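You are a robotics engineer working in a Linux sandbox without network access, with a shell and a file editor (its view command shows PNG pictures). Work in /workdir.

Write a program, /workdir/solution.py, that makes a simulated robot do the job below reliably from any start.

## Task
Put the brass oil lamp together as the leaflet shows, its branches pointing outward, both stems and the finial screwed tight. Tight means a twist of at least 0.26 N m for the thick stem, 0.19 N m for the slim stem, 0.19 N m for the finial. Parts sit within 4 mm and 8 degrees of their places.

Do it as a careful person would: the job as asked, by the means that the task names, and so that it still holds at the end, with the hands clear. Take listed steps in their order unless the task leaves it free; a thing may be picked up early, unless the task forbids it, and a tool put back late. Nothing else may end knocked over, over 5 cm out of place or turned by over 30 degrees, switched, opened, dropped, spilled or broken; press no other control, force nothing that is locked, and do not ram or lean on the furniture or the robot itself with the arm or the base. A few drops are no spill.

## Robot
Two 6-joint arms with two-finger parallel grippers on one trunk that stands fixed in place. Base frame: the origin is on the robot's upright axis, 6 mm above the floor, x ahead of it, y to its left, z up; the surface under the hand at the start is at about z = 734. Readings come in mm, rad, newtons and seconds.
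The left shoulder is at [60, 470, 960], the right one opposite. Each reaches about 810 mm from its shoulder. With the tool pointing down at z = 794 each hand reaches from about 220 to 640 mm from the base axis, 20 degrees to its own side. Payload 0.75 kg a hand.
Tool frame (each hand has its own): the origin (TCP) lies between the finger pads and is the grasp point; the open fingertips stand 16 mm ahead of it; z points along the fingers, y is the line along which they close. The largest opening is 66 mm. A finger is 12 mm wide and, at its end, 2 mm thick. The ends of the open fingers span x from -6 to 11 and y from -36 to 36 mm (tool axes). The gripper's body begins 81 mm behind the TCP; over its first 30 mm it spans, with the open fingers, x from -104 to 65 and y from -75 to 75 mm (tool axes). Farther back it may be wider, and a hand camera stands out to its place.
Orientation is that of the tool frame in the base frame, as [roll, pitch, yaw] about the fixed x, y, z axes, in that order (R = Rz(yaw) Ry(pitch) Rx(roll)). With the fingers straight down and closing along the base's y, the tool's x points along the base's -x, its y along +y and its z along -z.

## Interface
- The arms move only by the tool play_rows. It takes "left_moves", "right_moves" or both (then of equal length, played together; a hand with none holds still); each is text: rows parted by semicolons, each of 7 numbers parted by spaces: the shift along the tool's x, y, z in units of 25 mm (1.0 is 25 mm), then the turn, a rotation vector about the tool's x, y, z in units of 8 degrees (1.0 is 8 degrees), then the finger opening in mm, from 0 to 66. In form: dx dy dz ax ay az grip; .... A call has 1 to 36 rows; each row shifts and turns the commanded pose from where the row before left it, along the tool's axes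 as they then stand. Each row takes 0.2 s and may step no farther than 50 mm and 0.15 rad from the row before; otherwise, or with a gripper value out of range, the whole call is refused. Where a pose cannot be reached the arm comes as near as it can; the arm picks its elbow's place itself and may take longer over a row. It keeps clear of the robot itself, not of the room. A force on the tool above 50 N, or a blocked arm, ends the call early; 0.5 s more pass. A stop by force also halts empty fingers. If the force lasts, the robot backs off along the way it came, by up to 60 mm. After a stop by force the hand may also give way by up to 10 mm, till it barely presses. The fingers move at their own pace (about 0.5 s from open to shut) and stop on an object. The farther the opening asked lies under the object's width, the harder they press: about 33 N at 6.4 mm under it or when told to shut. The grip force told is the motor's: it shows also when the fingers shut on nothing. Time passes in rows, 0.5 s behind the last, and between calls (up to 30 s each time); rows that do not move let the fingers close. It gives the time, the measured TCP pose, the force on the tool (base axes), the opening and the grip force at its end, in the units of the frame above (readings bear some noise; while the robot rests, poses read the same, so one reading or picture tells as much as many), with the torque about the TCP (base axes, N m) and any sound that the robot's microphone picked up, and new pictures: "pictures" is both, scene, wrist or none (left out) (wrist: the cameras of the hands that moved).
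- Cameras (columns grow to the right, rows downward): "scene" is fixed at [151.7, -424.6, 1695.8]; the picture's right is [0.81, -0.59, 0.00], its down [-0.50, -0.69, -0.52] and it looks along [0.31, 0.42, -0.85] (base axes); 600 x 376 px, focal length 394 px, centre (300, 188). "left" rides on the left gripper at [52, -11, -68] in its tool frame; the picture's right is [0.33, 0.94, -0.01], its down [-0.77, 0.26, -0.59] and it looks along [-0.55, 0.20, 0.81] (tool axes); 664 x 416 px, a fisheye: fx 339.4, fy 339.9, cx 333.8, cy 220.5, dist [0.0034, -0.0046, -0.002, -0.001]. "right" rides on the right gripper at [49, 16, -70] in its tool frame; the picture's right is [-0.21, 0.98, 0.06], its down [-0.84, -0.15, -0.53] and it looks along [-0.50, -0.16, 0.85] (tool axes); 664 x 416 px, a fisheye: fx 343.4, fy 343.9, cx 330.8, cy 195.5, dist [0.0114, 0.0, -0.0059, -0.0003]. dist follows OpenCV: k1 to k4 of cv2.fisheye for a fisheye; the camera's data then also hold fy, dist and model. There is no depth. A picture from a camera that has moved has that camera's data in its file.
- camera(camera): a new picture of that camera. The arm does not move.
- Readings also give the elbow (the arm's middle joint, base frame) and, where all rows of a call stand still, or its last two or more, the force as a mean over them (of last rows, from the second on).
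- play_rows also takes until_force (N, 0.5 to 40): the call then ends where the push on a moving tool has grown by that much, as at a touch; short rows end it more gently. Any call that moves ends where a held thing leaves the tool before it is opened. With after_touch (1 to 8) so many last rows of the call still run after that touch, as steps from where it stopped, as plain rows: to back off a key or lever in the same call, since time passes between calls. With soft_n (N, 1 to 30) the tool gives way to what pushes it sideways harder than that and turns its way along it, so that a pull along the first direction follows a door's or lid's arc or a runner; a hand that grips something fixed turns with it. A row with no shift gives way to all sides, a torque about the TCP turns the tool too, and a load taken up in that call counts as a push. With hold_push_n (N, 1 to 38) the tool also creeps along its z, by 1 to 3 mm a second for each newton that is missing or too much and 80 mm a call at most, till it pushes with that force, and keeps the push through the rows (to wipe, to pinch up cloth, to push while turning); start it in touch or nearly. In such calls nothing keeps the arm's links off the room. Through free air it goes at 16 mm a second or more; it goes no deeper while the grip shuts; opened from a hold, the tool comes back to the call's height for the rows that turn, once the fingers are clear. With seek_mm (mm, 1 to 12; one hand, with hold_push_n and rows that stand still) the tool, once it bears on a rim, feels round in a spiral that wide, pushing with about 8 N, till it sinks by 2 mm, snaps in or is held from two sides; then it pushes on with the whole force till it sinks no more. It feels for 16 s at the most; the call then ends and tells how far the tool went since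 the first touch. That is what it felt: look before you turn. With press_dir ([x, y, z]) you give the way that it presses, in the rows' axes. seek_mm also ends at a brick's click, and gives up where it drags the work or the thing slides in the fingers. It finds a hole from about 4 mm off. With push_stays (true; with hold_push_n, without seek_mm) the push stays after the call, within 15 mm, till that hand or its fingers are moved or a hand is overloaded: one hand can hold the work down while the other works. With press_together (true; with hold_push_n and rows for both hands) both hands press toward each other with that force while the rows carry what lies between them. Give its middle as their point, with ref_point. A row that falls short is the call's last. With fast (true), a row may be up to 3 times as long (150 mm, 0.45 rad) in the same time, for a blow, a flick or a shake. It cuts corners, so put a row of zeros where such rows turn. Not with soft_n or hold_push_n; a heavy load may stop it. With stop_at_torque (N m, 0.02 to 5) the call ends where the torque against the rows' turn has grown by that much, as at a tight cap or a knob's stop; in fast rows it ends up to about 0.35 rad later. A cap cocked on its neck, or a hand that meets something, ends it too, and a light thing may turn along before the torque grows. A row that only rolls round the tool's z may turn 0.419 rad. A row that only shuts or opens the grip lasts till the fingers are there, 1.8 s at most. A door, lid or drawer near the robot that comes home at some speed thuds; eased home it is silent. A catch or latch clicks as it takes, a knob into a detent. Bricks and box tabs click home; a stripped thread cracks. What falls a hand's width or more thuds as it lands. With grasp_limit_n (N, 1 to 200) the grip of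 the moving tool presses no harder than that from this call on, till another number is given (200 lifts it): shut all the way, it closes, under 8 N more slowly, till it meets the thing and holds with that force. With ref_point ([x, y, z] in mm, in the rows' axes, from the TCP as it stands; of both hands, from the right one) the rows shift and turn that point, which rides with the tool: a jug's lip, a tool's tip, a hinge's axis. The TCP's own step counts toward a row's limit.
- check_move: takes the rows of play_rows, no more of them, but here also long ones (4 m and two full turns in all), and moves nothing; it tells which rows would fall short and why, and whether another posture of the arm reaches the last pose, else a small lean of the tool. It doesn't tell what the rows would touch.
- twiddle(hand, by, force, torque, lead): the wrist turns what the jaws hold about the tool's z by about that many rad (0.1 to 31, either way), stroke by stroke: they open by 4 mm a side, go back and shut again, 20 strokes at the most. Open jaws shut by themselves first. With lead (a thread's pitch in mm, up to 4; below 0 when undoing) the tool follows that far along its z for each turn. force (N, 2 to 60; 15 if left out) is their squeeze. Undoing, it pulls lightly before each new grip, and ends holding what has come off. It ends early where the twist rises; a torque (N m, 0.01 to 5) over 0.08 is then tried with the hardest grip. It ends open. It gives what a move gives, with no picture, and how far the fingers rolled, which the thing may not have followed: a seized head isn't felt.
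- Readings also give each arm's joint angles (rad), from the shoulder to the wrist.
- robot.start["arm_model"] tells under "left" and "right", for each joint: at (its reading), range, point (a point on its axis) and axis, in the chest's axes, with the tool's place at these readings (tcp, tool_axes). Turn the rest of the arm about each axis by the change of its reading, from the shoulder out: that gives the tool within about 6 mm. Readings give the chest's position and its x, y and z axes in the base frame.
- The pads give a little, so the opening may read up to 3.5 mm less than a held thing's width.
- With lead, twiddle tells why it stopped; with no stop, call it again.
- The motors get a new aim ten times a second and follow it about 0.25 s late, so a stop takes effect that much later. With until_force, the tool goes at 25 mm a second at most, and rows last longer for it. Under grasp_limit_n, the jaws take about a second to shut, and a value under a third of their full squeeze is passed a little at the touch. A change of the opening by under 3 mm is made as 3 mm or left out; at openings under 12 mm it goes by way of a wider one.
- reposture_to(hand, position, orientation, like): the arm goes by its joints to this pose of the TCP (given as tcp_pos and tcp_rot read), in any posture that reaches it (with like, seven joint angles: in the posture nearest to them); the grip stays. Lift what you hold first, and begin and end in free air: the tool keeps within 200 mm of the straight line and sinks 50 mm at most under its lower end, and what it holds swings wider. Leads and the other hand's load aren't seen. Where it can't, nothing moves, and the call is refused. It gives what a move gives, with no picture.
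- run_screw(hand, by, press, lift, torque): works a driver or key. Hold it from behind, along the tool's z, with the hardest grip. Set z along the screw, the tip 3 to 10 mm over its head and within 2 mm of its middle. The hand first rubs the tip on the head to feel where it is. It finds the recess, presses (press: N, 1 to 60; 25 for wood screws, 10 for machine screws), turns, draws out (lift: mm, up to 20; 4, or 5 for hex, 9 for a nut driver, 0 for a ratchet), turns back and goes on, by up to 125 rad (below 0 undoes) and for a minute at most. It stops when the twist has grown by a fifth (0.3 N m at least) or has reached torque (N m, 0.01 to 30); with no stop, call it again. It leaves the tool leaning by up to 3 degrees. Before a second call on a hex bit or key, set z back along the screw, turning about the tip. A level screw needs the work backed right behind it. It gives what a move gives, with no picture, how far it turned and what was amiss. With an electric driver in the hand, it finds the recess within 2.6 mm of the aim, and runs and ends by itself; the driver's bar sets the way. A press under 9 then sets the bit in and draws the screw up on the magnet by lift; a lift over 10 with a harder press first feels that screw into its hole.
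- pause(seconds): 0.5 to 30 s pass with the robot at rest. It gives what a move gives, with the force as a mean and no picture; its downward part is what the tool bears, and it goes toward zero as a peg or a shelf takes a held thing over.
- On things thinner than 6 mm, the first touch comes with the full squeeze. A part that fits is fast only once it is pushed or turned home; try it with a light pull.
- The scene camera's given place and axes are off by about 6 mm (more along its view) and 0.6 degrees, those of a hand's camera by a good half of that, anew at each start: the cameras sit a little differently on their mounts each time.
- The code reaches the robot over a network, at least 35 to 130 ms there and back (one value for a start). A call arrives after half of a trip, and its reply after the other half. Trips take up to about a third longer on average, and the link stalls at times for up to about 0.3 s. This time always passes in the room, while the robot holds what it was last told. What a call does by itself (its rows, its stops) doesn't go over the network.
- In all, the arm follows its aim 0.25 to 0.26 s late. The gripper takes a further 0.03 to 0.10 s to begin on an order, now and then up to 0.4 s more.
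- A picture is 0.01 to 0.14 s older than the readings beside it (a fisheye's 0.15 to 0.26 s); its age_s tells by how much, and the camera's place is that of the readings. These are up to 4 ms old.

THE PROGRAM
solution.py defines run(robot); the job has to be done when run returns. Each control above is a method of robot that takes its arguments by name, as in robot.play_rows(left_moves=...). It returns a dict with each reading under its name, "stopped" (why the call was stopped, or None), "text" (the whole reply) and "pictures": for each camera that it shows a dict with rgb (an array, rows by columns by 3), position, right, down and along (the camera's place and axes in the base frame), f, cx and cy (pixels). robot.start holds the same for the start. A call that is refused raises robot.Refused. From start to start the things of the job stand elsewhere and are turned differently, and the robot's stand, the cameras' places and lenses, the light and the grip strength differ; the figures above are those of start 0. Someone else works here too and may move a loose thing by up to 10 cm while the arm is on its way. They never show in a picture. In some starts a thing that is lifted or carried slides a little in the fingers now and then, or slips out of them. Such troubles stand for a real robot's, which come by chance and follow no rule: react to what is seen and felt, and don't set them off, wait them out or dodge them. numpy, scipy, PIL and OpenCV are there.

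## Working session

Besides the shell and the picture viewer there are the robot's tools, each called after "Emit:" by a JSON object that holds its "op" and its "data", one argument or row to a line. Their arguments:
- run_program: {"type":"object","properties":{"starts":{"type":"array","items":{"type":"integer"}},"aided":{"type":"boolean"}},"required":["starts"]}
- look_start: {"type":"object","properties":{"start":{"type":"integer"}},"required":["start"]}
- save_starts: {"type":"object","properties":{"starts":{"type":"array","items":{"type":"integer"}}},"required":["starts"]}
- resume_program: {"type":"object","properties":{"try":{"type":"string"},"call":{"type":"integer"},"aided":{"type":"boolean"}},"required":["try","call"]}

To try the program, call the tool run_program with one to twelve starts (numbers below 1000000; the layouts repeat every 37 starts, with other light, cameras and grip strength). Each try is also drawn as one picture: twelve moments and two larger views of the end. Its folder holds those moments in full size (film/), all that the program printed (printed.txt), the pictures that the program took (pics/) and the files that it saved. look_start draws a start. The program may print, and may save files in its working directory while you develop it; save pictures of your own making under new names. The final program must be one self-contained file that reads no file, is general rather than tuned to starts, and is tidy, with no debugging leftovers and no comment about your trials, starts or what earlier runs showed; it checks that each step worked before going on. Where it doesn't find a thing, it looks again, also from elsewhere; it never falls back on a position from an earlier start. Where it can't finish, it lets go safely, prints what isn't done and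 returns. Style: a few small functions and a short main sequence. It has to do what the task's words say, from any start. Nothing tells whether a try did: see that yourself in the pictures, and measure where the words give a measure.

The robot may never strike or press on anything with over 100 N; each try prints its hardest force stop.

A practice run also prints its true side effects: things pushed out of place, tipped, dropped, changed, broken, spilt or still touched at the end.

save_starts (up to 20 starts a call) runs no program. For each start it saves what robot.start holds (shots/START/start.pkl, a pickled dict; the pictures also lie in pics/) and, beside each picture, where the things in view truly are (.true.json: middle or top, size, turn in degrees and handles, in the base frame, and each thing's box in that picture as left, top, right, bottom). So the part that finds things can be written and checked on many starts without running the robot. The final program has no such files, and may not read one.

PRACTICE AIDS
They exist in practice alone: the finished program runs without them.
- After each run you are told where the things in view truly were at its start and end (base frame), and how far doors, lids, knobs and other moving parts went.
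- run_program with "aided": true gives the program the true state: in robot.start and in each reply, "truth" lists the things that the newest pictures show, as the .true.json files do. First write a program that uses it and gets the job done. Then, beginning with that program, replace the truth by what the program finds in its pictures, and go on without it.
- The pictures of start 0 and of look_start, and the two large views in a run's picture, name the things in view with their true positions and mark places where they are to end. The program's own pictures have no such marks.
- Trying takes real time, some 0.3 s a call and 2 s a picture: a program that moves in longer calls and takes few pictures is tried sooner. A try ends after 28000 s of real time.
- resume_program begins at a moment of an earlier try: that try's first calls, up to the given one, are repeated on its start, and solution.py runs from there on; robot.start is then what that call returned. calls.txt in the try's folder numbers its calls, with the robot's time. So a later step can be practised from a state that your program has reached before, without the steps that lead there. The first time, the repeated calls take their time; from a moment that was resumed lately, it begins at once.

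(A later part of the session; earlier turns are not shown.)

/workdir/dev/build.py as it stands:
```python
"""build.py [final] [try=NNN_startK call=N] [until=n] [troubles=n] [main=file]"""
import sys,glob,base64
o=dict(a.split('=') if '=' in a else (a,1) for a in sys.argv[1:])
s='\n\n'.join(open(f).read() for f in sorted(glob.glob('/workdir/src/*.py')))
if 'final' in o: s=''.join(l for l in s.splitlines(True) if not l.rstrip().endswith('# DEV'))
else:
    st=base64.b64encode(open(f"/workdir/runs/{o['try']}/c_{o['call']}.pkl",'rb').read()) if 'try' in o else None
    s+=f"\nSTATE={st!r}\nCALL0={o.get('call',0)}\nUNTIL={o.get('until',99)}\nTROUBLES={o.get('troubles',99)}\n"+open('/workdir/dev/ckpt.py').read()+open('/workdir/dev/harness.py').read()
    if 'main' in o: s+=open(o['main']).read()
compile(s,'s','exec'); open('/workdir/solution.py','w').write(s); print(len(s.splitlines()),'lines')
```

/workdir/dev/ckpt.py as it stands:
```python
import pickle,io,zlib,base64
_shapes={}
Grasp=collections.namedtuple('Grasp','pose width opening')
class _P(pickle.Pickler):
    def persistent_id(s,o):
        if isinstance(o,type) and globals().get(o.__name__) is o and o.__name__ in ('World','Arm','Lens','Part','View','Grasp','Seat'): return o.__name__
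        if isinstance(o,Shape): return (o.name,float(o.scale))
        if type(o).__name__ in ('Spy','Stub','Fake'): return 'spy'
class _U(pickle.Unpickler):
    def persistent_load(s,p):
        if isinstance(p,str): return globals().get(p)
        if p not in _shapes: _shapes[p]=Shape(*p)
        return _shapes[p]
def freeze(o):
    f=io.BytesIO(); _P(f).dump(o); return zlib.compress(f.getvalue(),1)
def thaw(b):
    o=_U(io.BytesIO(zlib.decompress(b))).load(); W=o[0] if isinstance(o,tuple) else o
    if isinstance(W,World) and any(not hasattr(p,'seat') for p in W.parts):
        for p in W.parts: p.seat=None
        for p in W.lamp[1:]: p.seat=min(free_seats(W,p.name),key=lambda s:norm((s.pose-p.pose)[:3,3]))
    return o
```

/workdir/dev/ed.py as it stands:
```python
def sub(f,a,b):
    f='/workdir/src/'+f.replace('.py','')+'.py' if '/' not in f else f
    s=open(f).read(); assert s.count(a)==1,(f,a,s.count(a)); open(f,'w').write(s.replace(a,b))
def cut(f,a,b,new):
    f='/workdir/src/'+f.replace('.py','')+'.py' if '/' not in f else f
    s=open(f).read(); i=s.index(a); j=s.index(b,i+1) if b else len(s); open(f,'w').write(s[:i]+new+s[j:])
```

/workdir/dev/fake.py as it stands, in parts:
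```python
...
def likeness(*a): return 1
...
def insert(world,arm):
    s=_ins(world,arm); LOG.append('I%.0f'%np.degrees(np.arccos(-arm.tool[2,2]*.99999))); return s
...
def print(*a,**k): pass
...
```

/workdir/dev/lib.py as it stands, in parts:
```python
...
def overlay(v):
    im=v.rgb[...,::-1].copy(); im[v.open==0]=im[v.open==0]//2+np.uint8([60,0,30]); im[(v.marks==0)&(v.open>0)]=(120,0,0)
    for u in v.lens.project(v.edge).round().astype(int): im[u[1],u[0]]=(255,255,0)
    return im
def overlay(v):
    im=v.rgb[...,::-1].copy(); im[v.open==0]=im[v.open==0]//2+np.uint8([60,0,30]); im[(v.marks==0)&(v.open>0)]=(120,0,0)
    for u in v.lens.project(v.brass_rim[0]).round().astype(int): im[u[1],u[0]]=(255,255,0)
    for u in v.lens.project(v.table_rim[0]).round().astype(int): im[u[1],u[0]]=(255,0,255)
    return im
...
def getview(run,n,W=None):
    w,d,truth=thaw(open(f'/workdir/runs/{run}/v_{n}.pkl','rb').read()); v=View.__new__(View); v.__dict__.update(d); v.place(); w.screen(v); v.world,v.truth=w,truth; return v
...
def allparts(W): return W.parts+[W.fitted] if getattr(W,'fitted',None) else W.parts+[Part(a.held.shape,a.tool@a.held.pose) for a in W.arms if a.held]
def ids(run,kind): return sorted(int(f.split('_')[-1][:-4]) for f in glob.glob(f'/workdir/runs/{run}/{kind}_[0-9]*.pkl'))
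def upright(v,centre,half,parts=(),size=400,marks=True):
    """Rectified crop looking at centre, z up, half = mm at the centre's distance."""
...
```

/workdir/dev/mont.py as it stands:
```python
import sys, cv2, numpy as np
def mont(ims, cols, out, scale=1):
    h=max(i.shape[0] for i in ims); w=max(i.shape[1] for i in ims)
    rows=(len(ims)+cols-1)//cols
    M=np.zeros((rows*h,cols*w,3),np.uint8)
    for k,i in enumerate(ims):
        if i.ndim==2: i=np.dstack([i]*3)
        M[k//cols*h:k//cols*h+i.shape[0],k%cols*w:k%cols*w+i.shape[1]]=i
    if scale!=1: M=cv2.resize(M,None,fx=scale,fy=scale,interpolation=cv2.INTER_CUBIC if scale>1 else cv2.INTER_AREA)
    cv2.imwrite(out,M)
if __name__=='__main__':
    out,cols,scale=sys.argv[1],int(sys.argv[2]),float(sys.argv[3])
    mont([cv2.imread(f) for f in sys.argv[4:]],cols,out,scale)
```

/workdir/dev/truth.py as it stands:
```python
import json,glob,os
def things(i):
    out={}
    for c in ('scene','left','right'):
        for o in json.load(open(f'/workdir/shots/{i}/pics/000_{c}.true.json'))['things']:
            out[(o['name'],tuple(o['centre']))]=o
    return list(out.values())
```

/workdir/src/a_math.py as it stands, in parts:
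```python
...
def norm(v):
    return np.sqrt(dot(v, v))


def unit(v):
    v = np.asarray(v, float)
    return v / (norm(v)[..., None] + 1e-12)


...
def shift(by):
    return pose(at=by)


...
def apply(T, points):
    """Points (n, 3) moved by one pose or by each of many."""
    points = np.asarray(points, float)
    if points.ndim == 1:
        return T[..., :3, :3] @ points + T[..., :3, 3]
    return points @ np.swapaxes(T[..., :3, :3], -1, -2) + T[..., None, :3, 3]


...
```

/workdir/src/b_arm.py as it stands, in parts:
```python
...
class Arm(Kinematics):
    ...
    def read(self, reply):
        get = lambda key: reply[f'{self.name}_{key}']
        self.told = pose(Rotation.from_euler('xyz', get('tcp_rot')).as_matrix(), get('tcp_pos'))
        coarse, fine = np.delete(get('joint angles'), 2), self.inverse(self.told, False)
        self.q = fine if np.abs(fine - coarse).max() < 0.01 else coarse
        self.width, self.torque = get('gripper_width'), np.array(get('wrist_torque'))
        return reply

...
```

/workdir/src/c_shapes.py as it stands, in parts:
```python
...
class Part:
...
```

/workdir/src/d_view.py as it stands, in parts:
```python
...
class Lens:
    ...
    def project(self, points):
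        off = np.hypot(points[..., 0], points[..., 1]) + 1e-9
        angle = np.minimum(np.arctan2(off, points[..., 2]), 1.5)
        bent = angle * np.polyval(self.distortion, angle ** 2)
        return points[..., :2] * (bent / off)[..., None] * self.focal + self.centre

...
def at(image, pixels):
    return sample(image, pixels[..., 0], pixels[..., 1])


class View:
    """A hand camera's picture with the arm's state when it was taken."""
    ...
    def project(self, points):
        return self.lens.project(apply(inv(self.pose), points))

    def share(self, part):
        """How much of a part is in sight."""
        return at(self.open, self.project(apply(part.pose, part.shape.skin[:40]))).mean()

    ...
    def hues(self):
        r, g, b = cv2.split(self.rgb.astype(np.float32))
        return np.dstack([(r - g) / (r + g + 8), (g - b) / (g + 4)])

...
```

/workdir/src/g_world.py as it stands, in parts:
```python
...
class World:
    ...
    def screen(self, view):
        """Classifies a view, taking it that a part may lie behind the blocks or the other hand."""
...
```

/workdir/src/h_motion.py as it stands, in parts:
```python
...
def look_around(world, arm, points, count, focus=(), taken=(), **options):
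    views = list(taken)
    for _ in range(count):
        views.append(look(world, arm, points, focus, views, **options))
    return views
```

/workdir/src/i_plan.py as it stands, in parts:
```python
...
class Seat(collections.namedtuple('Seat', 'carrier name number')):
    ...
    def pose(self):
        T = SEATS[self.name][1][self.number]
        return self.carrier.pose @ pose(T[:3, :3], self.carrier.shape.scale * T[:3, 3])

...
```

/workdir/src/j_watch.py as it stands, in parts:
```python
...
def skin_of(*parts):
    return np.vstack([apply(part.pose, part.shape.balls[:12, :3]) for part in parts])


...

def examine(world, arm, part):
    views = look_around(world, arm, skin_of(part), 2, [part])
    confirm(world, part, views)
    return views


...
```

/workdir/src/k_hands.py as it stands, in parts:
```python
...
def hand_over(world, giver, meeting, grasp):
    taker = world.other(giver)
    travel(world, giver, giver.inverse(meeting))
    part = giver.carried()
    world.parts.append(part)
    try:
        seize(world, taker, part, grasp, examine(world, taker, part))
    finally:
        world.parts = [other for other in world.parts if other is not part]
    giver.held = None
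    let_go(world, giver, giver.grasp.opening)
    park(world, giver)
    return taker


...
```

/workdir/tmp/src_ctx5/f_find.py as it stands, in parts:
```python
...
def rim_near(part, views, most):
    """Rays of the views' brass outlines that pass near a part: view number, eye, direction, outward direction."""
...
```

```bash
cd /workdir && cat dev/lib.py | head -70; cat src/d_view.py; ls runs/031_start8 | grep -E '^[vtc]_(81[0-9]|118[0-9])\.' | tr '\n' ' '
```

```text
import glob,pickle,sys,time,json
sys.path.insert(0,'/workdir/dev')
for _f in sorted(glob.glob('/workdir/src/*.py')): exec(compile(open(_f).read(),_f,'exec'))
exec(open('/workdir/dev/ckpt.py').read())
def debug(*a): print(*a)
from mont import mont
from truth import things
np.set_printoptions(precision=2, suppress=True, linewidth=170)
def start(i): return pickle.load(open(f'/workdir/shots/{i}/start.pkl','rb'))
class Stub:
    def __init__(s,st): s.start=st
def load(run,i):
    arms={h:Arm(h,Stub(start(i))) for h in('left','right')}; V=[]
    for v in pickle.load(open(f'/workdir/runs/{run:03d}_start{i}/views.pkl','rb')):
        a=arms[v['h']]; a.read(v['last']); V.append(View(a,v['c'])); V[-1].raw=v
    return arms,V
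def overlay(v):
    im=v.rgb[...,::-1].copy(); im[v.open==0]=im[v.open==0]//2+np.uint8([60,0,30]); im[(v.marks==0)&(v.open>0)]=(120,0,0)
    for u in v.lens.project(v.edge).round().astype(int): im[u[1],u[0]]=(255,255,0)
    return im
def overlay(v):
    im=v.rgb[...,::-1].copy(); im[v.open==0]=im[v.open==0]//2+np.uint8([60,0,30]); im[(v.marks==0)&(v.open>0)]=(120,0,0)
    for u in v.lens.project(v.brass_rim[0]).round().astype(int): im[u[1],u[0]]=(255,255,0)
    for u in v.lens.project(v.table_rim[0]).round().astype(int): im[u[1],u[0]]=(255,0,255)
    return im
def prep(run,i):
    arms,V=load(run,i); A=[arms['left'],arms['right']]
    for a in A: a.lens.learn_colours([v for v in V if v.arm is a])
    for v in V: v.classify()
    bench,share=calibrate(A,V)
    for v in V: v.place(); v.classify()
    return A,V,bench,share
def cached(run,i):
    import os
    f=f'/workdir/tmp/cal_{run}_{i}.pkl'
    if not os.path.exists(f):
        A,V,bench,share=prep(run,i); pickle.dump(([a.errors for a in A],bench),open(f,'wb')); return A,V,bench
    E,bench=pickle.load(open(f,'rb')); arms,V=load(run,i); A=[arms['left'],arms['right']]
    for a,e in zip(A,E): a.lens.learn_colours([v for v in V if v.arm is a]); a.set_errors(e)
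    for v in V: v.place(); v.classify()
    return A,V,bench
def alltruth(V):
    T={}
    for v in V:
        for o in v.raw['truth']: T[(o['name'],tuple(np.round(np.array(o['centre'])/6)))]=o
    return list(T.values())
def draw(im,v,part,cam=None,col=(0,0,255),S=1,o=(0,0)):
    cam=inv(part.pose)@(v.pose if cam is None else cam); sh=part.shape; r=unit(sh.skin-cam[:3,3])
    g=sh.graze(np.tile(cam[:3,3],(len(r),1)),r)[0]
    for u in v.lens.project(apply(inv(cam),sh.skin[g>-.12])): cv2.circle(im,tuple(((u-o+.5)*S-.5).round().astype(int).tolist()),int(S>2.5),col,-1)
def crop(v,part,cam=None,size=300,others=()):
    cam=v.pose if cam is None else cam
    u=v.lens.project(apply(inv(cam)@part.pose,part.shape.skin)); c=(u.max(0)+u.min(0))/2; r=np.ptp(u,axis=0).max()/2+10; S=size/(2*r); o=c-r
    im=np.ascontiguousarray(v.rgb[...,::-1]); im[v.open==0]=im[v.open==0]//2+np.uint8([40,0,20])
    im=cv2.warpAffine(im,np.array([[S,0,(.5-o[0])*S-.5],[0,S,(.5-o[1])*S-.5]]),(size,size),flags=cv2.INTER_CUBIC)
    for u in v.lens.project(v.brass_rim[0]): cv2.circle(im,tuple(((u-o+.5)*S-.5).round().astype(int).tolist()),0,(255,255,0),-1)
    for p in (part,*others): draw(im,v,p,cam,S=S,o=o)
    return im
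def more(A,run,i=0,idx=None):
    arms={a.name:a for a in A}; V=[]
    for v in pickle.load(open(f'/workdir/runs/{run:03d}_start{i}/views.pkl','rb')):
        a=arms[v['h']]; a.read(v['last']); V.append(View(a,v['c'])); V[-1].raw=v; V[-1].classify()
    return V
def log5(A):
    arms={a.name:a for a in A}; V=[]
    for n,k,r,_ in pickle.load(open('/workdir/runs/005_start0/log.pkl','rb')):
        if n!='camera': last=r
        elif k['camera'] in arms:
            a=arms[k['camera']]; a.read(last); V.append(View(a,r['pictures'][a.name])); V[-1].classify()
    return V
# ---------------------------------------------------------------- pictures

ROUGH_HEIGHT = 740
GAMMA = 2.2


def camera_pose(picture):
    return frame(picture['position'], picture['along'], picture['down'])


class Lens:
    """A hand camera's fisheye, and the colours that it gives to the table and the boards."""

    def __init__(self, picture):
        self.focal = np.array([picture['f'], picture['fy']])
        self.centre = np.array([picture['cx'], picture['cy']]) - 0.5
        self.distortion = np.r_[picture['dist'][::-1], 1]
        self.size = np.array(picture['rgb'].shape[1::-1])
        self.table_red = self.wood_red = self.dull = self.white = None

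    def project(self, points):
        off = np.hypot(points[..., 0], points[..., 1]) + 1e-9
        angle = np.minimum(np.arctan2(off, points[..., 2]), 1.5)
        bent = angle * np.polyval(self.distortion, angle ** 2)
        return points[..., :2] * (bent / off)[..., None] * self.focal + self.centre

    def rays(self, pixels):
        flat = (pixels - self.centre) / self.focal
        angle = bent = norm(flat)[..., None]
        for _ in range(4):
            angle = bent / np.polyval(self.distortion, angle ** 2)
        return np.concatenate([unit(flat) * np.sin(angle), np.cos(angle)], -1)

    def opening(self, mount, width):
        """The mask of what the camera sees past its own fingers."""
        mask = np.zeros(self.size[::-1], np.uint8)
        cv2.circle(mask, tuple(self.centre.astype(int).tolist()), int(self.focal[0] * 1.0), 1, -1)
        for ends in finger_pieces(width):
            rings = self.project(apply(inv(mount), np.linspace(*ends, 7))).astype(np.int32)
            for k in range(6):
                cv2.fillConvexPoly(mask, cv2.convexHull(rings[k:k + 2].reshape(-1, 2)), 0)
        return cv2.erode(mask, np.ones((11, 11), np.uint8), borderValue=0)

    def learn_colours(self, views):
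        seen = []
        for view in views:
            pixels = view.project(grid(np.arange(340, 680, 6), np.arange(-540, 540, 6), [ROUGH_HEIGHT]))
            seen.append(at(view.hues(), pixels)[at(view.open, pixels) > 0])
        seen = np.vstack(seen)
        seen = seen[seen[:, 1] < 0.5]
        wooden = seen[:, 0] > np.percentile(seen[:, 0], [10, 90]).mean()
        table, wood = np.median(seen[~wooden], 0), np.median(seen[wooden], 0)
        self.table_red, self.wood_red = np.interp([0.28, 0.55], [0, 1], [table[0], wood[0]])
        self.dull = max(table[1], wood[1])
        self.white = np.percentile([view.rgb[..., 1].max() for view in views], 60)


def at(image, pixels):
    return sample(image, pixels[..., 0], pixels[..., 1])


class View:
    """A hand camera's picture with the arm's state when it was taken."""

    def __init__(self, arm, picture):
        self.arm, self.lens, self.q, self.width = arm, arm.lens, arm.q, arm.width
        self.told_mount = inv(arm.told) @ camera_pose(picture)
        self.rgb = (cv2.GaussianBlur(picture['rgb'] ** np.float32(GAMMA), (0, 0), 0.7) ** (1 / GAMMA)).round().astype(np.uint8)
        self.place()

    def place(self):
        mount = self.told_mount @ from_twist(self.arm.errors[6:12])
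        self.tool = self.arm.forward(self.q)
        self.pose = self.tool @ mount
        self.eye = self.pose[:3, 3]
        self.open = self.lens.opening(mount, self.width)

    def project(self, points):
        return self.lens.project(apply(inv(self.pose), points))

    def share(self, part):
        """How much of a part is in sight."""
        return at(self.open, self.project(apply(part.pose, part.shape.skin[:40]))).mean()

    def cover(self, mask, corners):
        if (apply(inv(self.pose), corners)[:, 2] > 10).all():
            cv2.fillConvexPoly(mask, cv2.convexHull(self.project(corners).round().astype(np.int32)), 0)

    def hues(self):
        r, g, b = cv2.split(self.rgb.astype(np.float32))
        return np.dstack([(r - g) / (r + g + 8), (g - b) / (g + 4)])

    def classify(self, unscreened=1):
        """Marks pixels as brass (1), something else (-1) or hidden (0), and traces the brass and the table."""
        r, g, b = cv2.split(self.rgb.astype(np.float32))
        red, yellow = cv2.split(self.hues())
        limit = np.minimum(8 + (self.lens.dull + 0.1) * g, np.where(red > 0.02, 48, 255))
        glare = (g > 0.91 * max(self.lens.white, g.max())) & (red > self.lens.table_red / 2)
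        brass = cv2.medianBlur(((g - b > limit) | glare).astype(np.uint8), 3)
        plain = (g > 40) | (g > 18) & (yellow < self.lens.dull + 0.12)
        table = cv2.medianBlur(((red < self.lens.table_red) & plain).astype(np.uint8), 5) * (1 - brass)
        self.marks = (self.open * np.where(brass, 1, -1.0 * plain * unscreened)).astype(np.float32)
        self.table, self.wood = self.open * table, self.open * (red > self.lens.wood_red) * (1 - brass)
        self.brass = brass
        self.brass_rim = self.outline(brass, np.where(glare, 100, g - b - self.lens.dull * g), self.marks < 0)
        self.table_rim = self.outline(table, g ** GAMMA - 0.55 * r ** GAMMA, self.wood)
        return self

    def outline(self, mask, feature, outside):
        """Rays (camera frame) to where a feature drops at a mask's rim, and the outward directions there."""
        rims = [c[:, 0] for c in cv2.findContours(mask, cv2.RETR_LIST, cv2.CHAIN_APPROX_NONE)[0] if len(c) > 24]
        pixels = np.vstack(rims + [np.zeros((0, 2))])
        down, right = np.gradient(cv2.GaussianBlur(mask.astype(np.float32), (0, 0), 2))
        normals = -unit(np.stack([at(right, pixels), at(down, pixels)], 1))
        steps = np.arange(-3, 3.6, 0.5)
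        profile = at(feature.astype(np.float32), pixels[:, None] + steps[:, None] * normals[:, None])
        drop = profile[:, :-2] - profile[:, 2:]
        drop = np.maximum(drop - 0.5 * drop.max(1, keepdims=True), 0)
        pixels = pixels + (drop @ steps[1:-1] / (drop.sum(1) + 1e-9))[:, None] * normals
        sure = (at(self.open, pixels - 2 * normals) > 0) & (at(outside.astype(np.uint8), pixels + 3 * normals) > 0)
        rays = self.lens.rays(pixels[sure])
        return rays, unit(self.lens.rays((pixels + normals)[sure]) - rays)
c_1180.pkl c_1189.pkl c_817.pkl t_1189.pkl t_817.pkl v_1183.pkl v_1186.pkl v_1189.pkl v_814.pkl v_817.pkl 
```

```bash
cd /workdir/dev && sed -n '70,200p' lib.py; cat harness.py | head -80
```

```text
    return V
def envelope(data,size=480):
    sh=data[0][0].shape; R=np.hypot(*sh.skin[:,:2].T).max()/sh.scale+4; Hh=sh.skin[:,2].max()/sh.scale+4; S=size/max(R,Hh+4)
    im=np.zeros((int((Hh+4)*S)+1,int(R*S)+1),np.float32)
    for part,views,cams in data:
        _,e,r,o=rim_near(part,views,cams,900); L=inv(part.pose); e=apply(L,e); r=r@L[:3,:3].T; o=o@L[:3,:3].T
        g,w=part.shape.graze(e,r); ok=(np.abs(g)<4)&(dot(part.shape.gradient(w),o)>0.3)
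        P=(w[ok,None]+np.linspace(-3,3,13)[:,None]*r[ok,None]).reshape(-1,3)/part.shape.scale
        u,v=(np.hypot(P[:,0],P[:,1])*S).astype(int),((Hh-P[:,2])*S).astype(int); k=(u<im.shape[1])&(v>=0)&(v<im.shape[0]); np.add.at(im,(v[k],u[k]),1)
    im=np.dstack([np.clip(np.sqrt(im/np.percentile(im[im>0],98))*255,0,255).astype(np.uint8)]*3)
    for k in range(0,100,5):
        if k*S<im.shape[1]: im[:,int(k*S),0]=255 if k%10==0 else 130
        if k<Hh: im[int((Hh-k)*S),:,0]=255 if k%10==0 else 130
    vv,uu=np.indices(im.shape[:2]); d=sh.distance(sh.scale*np.dstack([uu/S,uu*0,Hh-vv/S])); im[np.abs(d)<.6/S]=(0,0,255)
    return im

def world_of(i):
    A,V,bench=cached(20 if i in (0,1,4,5,9,12) else 21,i)
    for a in A: a.q=PARK; a.relax()
    W=World(A,bench,V)
    for v in V: W.screen(v)
    return W,V
def getview(run,n,W=None):
    w,d,truth=thaw(open(f'/workdir/runs/{run}/v_{n}.pkl','rb').read()); v=View.__new__(View); v.__dict__.update(d); v.place(); w.screen(v); v.world,v.truth=w,truth; return v
def getfit(run,n):
    W,ids=thaw(open(f'/workdir/runs/{run}/f_{n}.pkl','rb').read()); return W,[getview(run,i) for i in ids]
def allparts(W): return W.parts+[W.fitted] if getattr(W,'fitted',None) else W.parts+[Part(a.held.shape,a.tool@a.held.pose) for a in W.arms if a.held]
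def ids(run,kind): return sorted(int(f.split('_')[-1][:-4]) for f in glob.glob(f'/workdir/runs/{run}/{kind}_[0-9]*.pkl'))
def upright(v,centre,half,parts=(),size=400,marks=True):
    """Rectified crop looking at centre, z up, half = mm at the centre's distance."""
    C=frame(v.eye,centre-v.eye,-Z+.01*X); f=size/2*norm(centre-v.eye)/half
    vv,uu=np.indices((size,size)); P=apply(C,np.dstack([uu-size/2,vv-size/2,uu*0+f]).reshape(-1,3)); u=v.project(P)
    im=np.ascontiguousarray(at(v.rgb,u).reshape(size,size,3)[...,::-1]); h=(at(v.open,u)==0).reshape(size,size); im[h]=im[h]//2+np.uint8([40,0,20])
    def dots(P,col):
        p=apply(inv(C),P); p=p[p[:,2]>0]; p=(p[:,:2]/p[:,2:]*f+size/2).round().astype(int); p=p[((p>=0)&(p<size)).all(1)]; im[p[:,1],p[:,0]]=col
    if marks: dots(apply(v.pose,v.brass_rim[0]*100),(255,255,0))
    for p in parts:
        S=apply(p.pose,p.shape.skin); dots(S[p.passing(v.eye,unit(S-v.eye))>-.15],(0,0,255))
    return im
import time,traceback
np.set_printoptions(precision=2, suppress=True, linewidth=190)
class Spy:
    def __init__(s, robot): s.r=robot; s.start=s.last=robot.start; s.Refused=robot.Refused; s.truth=robot.start.get('truth',[]); s.n=CALL0; s.k=0; s.seen=collections.Counter()
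    def __getattr__(s, name):
        def call(**k):
            s.n+=1; r=getattr(s.r,name)(**k)
            if 'left_tcp_pos' in r: s.last=r
            odd=' | '.join(l for l in r['text'].split('\n') if not l.startswith(('left_','right_','chest','left joints','right joints','clock','stops so far','taken')))[:330]; key=''.join(c for c in odd if c.isalpha())[:60]; s.seen[key]+=1
            if odd and (r['stopped'] or 'sound' in odd or 'heard' in odd or 'out of reach' in odd or s.seen[key]<3): print('  >>',s.n,name,odd)
            if r.get('pictures'): s.truth=r.get('truth')
            return r
        return call
def debug(*a): print(spy.n,*a)
def keep_view(world,view):
    spy.k+=1; view.id=f'{spy.n}' if len(world.parts) else f's{spy.k}'
    open(f'v_{view.id}.pkl','wb').write(freeze((world,{k:view.__dict__[k] for k in ('arm','lens','q','width','told_mount','rgb','id')},spy.truth)))
def keep_fit(world,views,part=None):
    world.fitted=part; open(f'f_{spy.n}.pkl','wb').write(freeze((world,[v.id for v in views]))); world.fitted=None
class Halt(Exception): pass
def checkpoint(world,name):
    open(f'c_{spy.n}.pkl','wb').write(freeze(world)); print(f'== {spy.n} {name} t={spy.last["clock"]:.0f} real={time.time()-T0:.0f}')
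    if len(world.lamp)>=UNTIL: raise Halt
troubles=0
def on_trouble(world):
    global troubles
    troubles+=1; open(f't_{spy.n}.pkl','wb').write(freeze(world)); print('   at',spy.n,[f.name for f in traceback.extract_tb(sys.exc_info()[2])][1:])
    if troubles>=TROUBLES: raise Halt
def show(*names):
    for o in spy.truth or []:
        if any(n in o['name'] for n in names): print('   ',o['name'],o['centre'],o['yaw'],o['tilt'])
import sys
_run=run
def run(robot):
    global spy,T0
    spy=Spy(robot); T0=time.time()
    try:
        if not STATE: return _run(spy)
        world=thaw(base64.b64decode(STATE))
        if 'main' in globals(): return main(world)
        del LEAFLET[:len(world.lamp)]; build(world); clear_hands(world)
    except Halt: pass
    except Exception: print(' > '.join(f'{f.name}:{f.lineno}' for f in traceback.extract_tb(sys.exc_info()[2])),traceback.format_exc()[-330:])
    finally: print('END',spy.n,spy.last['clock'],round(time.time()-T0))
```

```bash
cd /workdir/dev && cat > sv.py <<'E'
"""sv.py run half x,y,z|name n1 n2 ... : montage of views (whole picture + crop) with the world's parts drawn"""
from lib import *
run=sys.argv[1]; half=float(sys.argv[2]); c=np.array(eval(sys.argv[3]),float); ims=[]
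for n in sys.argv[4:]:
    v=getview(run,n); P=allparts(v.world)
    im=np.hstack([cv2.resize(overlay(v),(510,320)),upright(v,c,half,P,320)]); cv2.putText(im,f'{n} {v.arm.name}',(4,14),0,.45,(255,255,255)); ims.append(im)
while len(ims)%2: ims.append(ims[0]*0)
cv2.imwrite('/workdir/tmp/sv.png',np.vstack([np.hstack(ims[i:i+2]) for i in range(0,len(ims),2)]))
E
python3 sv.py 031_start8 70 510,12,842 700 703 814 817 && cp ../tmp/sv.png ../tmp/sv1.png && python3 sv.py 031_start8 45 477,-62,743 1183 1186 1189
```

```text
(no output)
```

View /workdir/tmp/sv1.png

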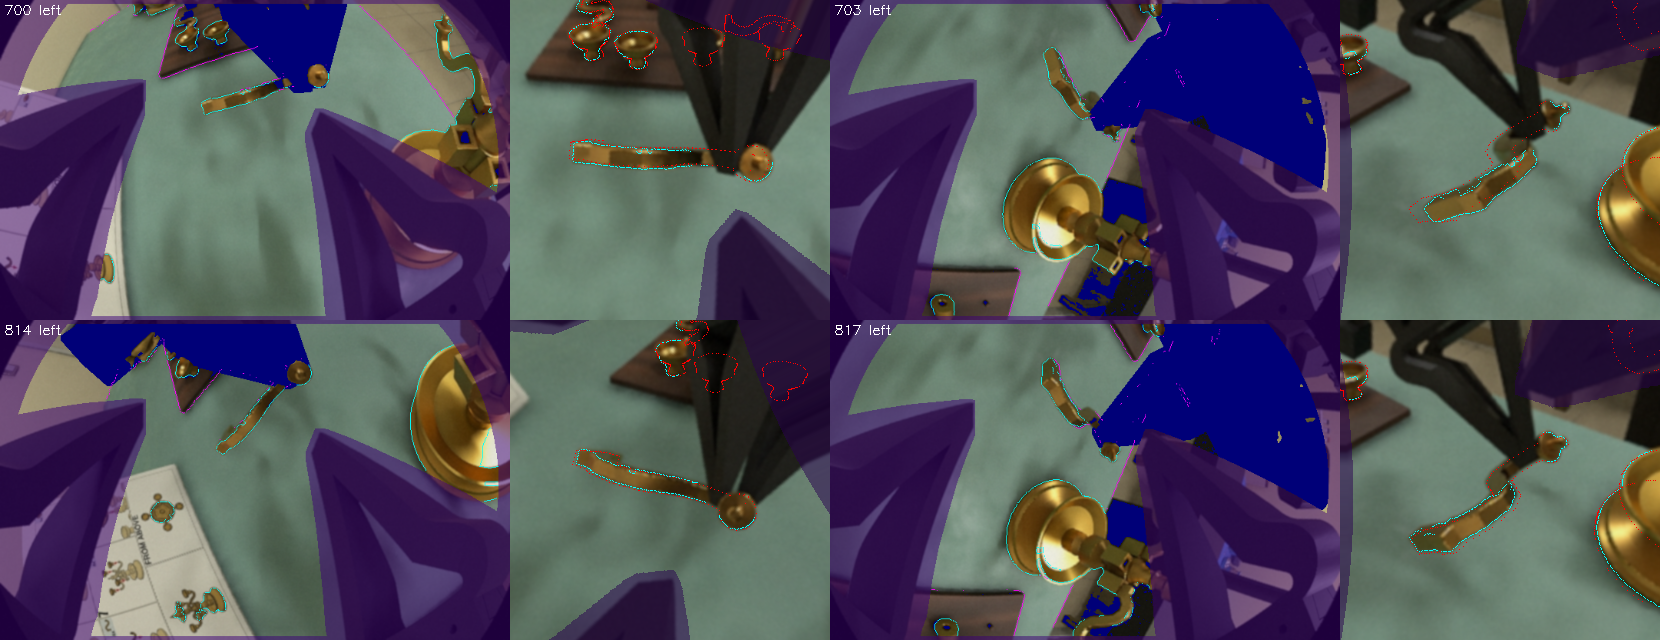

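View /workdir/tmp/sv.png

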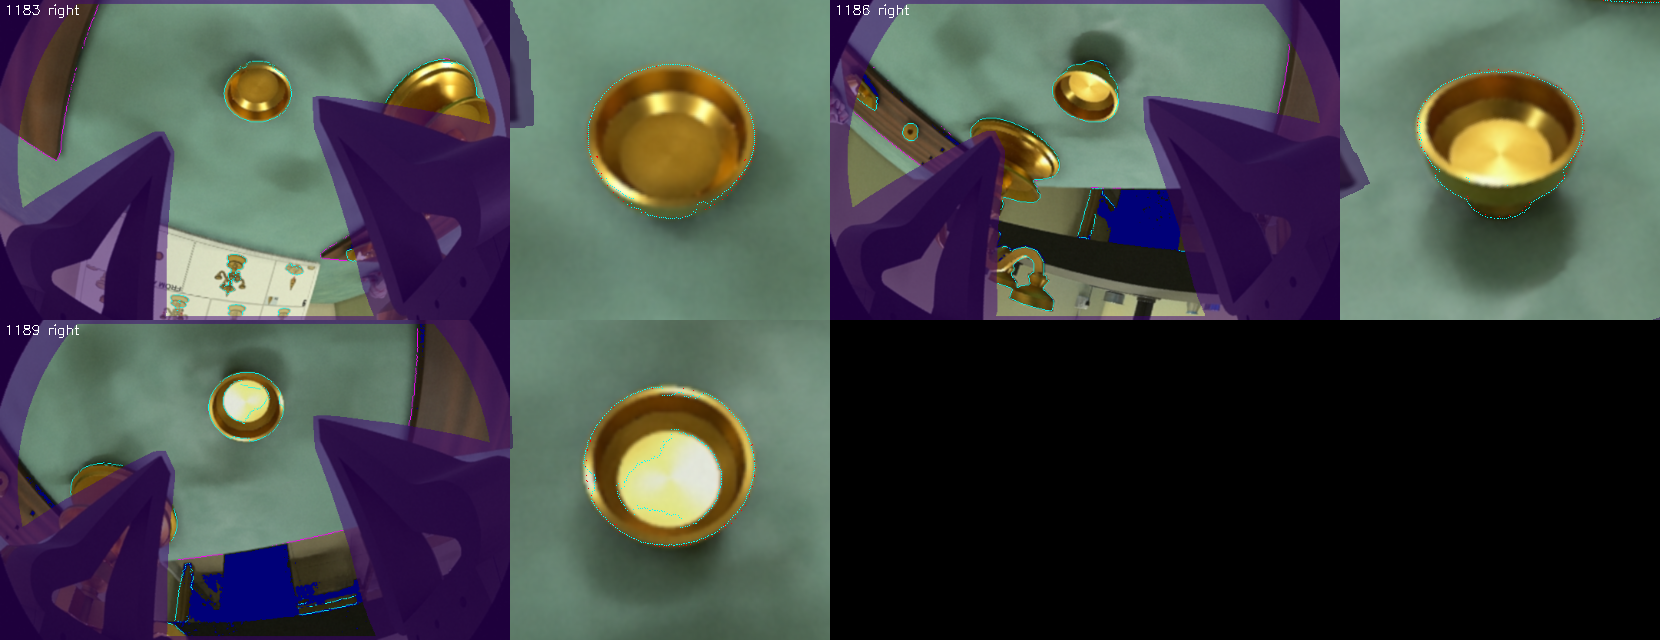

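```bash
cd /workdir/dev && cat > ../tmp/t.py <<'E'
from lib import *
v=getview('031_start8',1189); L=v.lens; print(L.table_red,L.wood_red,L.dull,L.white,v.rgb[...,1].max())
u=v.project(np.array([477,-62,745.])); u=u.astype(int); print(v.rgb[u[1],u[0]-30:u[0]+30:6], v.marks[u[1],u[0]-30:u[0]+30:6])
v=getview('031_start8',817); L=v.lens; print(L.table_red,L.wood_red,L.dull,L.white,v.rgb[...,1].max())
P=[p for p in allparts(v.world) if norm(p.middle-[510,12,842])<30][0]
pts=apply(P.pose,P.shape.body[:60]); u=v.project(pts); m=at(v.marks,u); print(np.c_[at(v.rgb,u),at(v.hues(),u),at(v.table,u),at(v.wood,u)][m<0]); print(v.rgb[200,250],v.hues()[200,250])
E
cp ../tmp/t.py t_.py; python3 t_.py
```

```text
-0.05329434573650359 0.017063751816749573 0.29505894 255.0 233
[[115  84  27]
 [226 228 217]
 [227 230 219]
 [227 231 218]
 [227 230 213]
 [225 229 183]
 [226 229 203]
 [225 229 195]
 [226 229 172]
 [227 230 145]] [ 1. -1. -1. -1. -1. -1. -1. -1. -1. -1.]
-0.03272906184196471 0.028537767380476003 0.22940144 252.0 239
[[ 86.    85.    64.     0.01   0.24   0.     0.  ]
 [ 80.    73.    43.     0.04   0.39   0.     1.  ]
 [ 78.    70.    42.     0.05   0.38   0.     1.  ]
 [129.   109.    71.     0.08   0.34   0.     1.  ]
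 [ 77.    71.    41.     0.04   0.4    0.     1.  ]
 [ 79.    75.    44.     0.03   0.39   0.     0.  ]
 [ 78.    73.    43.     0.03   0.39   0.     1.  ]
 [ 71.    56.    31.     0.11   0.42   0.     1.  ]
 [ 79.    72.    42.     0.04   0.39   0.     1.  ]
 [ 58.    49.    27.     0.07   0.41   0.     1.  ]
 [ 49.    44.    24.     0.05   0.41   0.     1.  ]
 [ 79.    74.    45.     0.04   0.37   0.     1.  ]
 [ 49.    37.    18.     0.13   0.48   0.     1.  ]
 [ 78.    69.    39.     0.06   0.41   0.     1.  ]
 [ 67.    66.    48.     0.02   0.26   0.     1.  ]
 [138.   117.    76.     0.08   0.34   0.     1.  ]
 [ 80.    73.    43.     0.04   0.4    0.     1.  ]]
[ 99 119 104] [-0.09  0.12]
```

```bash
cd /workdir/dev && cat > cls.py <<'E'
"""cls.py : compares classify variants on saved views"""
from lib import *
import textwrap
src=open('/workdir/src/d_view.py').read(); base=textwrap.dedent(src[src.index('    def classify'):src.index('    def outline')])
def variant(*pairs):
    s=base
    for a,b in pairs: assert a in s,a; s=s.replace(a,b)
    d={}; exec(s,globals(),d); return d['classify']
G=("(g > 40) | (g > 18)","(g > 90) & (g < max(0.91 * g.max(), 0.8 * self.lens.white)) | (g <= 90) & (g > 18)")
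VAR={'old':variant(),'90':variant(("(g > 40)","(g > 90)")),'130':variant(("(g > 40)","(g > 130)")),'90g':variant(G),
 'gl':variant(("(g > 40)","(g > 90)"),("0.91 * max(self.lens.white, g.max())","0.91 * max(0.9 * self.lens.white, g.max())"))}
rng=np.random.default_rng(0)
for run in sys.argv[1:]:
    R={k:[] for k in VAR}
    for n in ids(run,'v')[::3]:
        v=getview(run,n); W=v.world; P=[p for p in W.parts if v.share(p)>.8 and norm(p.middle-v.eye)<230][:4]
        Q=[Part(p.shape,shift(v.pose[:3,:3]@unit(rng.normal(size=3)*[1,1,0])*7)@p.pose) for p in P]
        for k,f in VAR.items():
            View.classify=f; W.screen(v)
            for p,q in zip(P,Q): R[k].append((likeness(p,[v],W.parts),likeness(q,[v],set(W.parts)-{p}),len(rim_near(p,[v],1000)[0])))
    print(run,len(R['old']),' | '.join('%s %.2f %.3f bad %.2f n %d'%(k,np.mean(r,0)[0],np.mean(np.array(r)[:,0]<.2),np.mean(np.array(r)[:,1]>.2),np.mean(r,0)[2]) for k,r in R.items()),flush=True)
E
export OMP_NUM_THREADS=1; (timeout 500 python3 cls.py 030_start2 030_start3 030_start6 030_start9 > ../tmp/o1 2>&1 &); timeout 500 python3 cls.py 031_start7 031_start8 031_start10 031_start11; sleep 5; cat ../tmp/o1
```

```text
031_start7 97 old 0.51 0.186 bad 0.07 n 462 | 90 0.53 0.186 bad 0.09 n 460 | 130 0.54 0.186 bad 0.09 n 458 | 90g 0.53 0.186 bad 0.09 n 456 | gl 0.53 0.186 bad 0.09 n 457
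031_start8 123 old 0.57 0.179 bad 0.09 n 414 | 90 0.61 0.154 bad 0.08 n 405 | 130 0.62 0.154 bad 0.07 n 403 | 90g 0.62 0.154 bad 0.08 n 401 | gl 0.62 0.154 bad 0.08 n 402
031_start10 129 old 0.63 0.147 bad 0.13 n 386 | 90 0.64 0.147 bad 0.16 n 381 | 130 0.64 0.140 bad 0.16 n 380 | 90g 0.64 0.147 bad 0.16 n 379 | gl 0.64 0.147 bad 0.16 n 380
031_start11 110 old 0.53 0.236 bad 0.20 n 442 | 90 0.54 0.227 bad 0.21 n 432 | 130 0.55 0.227 bad 0.21 n 430 | 90g 0.55 0.227 bad 0.21 n 424 | gl 0.55 0.227 bad 0.22 n 425
030_start2 107 old 0.49 0.252 bad 0.11 n 424 | 90 0.51 0.243 bad 0.12 n 416 | 130 0.52 0.243 bad 0.13 n 414 | 90g 0.51 0.243 bad 0.12 n 411 | gl 0.51 0.243 bad 0.12 n 412
030_start3 133 old 0.51 0.293 bad 0.11 n 416 | 90 0.53 0.278 bad 0.11 n 410 | 130 0.53 0.278 bad 0.11 n 409 | 90g 0.53 0.278 bad 0.11 n 405 | gl 0.53 0.278 bad 0.11 n 406
```

```bash
cd /workdir && cat > tmp/e.py <<'E'
import sys; sys.path.insert(0,'/workdir/dev')
from ed import *
sub('d_view','(g > 40) |','(g > 110) |')
sub('d_view','max(self.lens.white, g.max())','max(0.9 * self.lens.white, g.max())')
sub('j_watch','''def examine(world, arm, part):
    views = look_around(world, arm, skin_of(part), 2, [part])''','''def examine(world, arm, part, count=2):
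    views = look_around(world, arm, skin_of(part), count, [part])''')
sub('k_hands','examine(world, taker, part))','examine(world, taker, part, 3))')
E
python3 tmp/e.py; python3 dev/build.py troubles=12; du -sh runs; df -h /workdir | tail -1
```

```text
2045 lines
4.1G	runs
/dev/vda        252G  5.9G   76G   8% /
```

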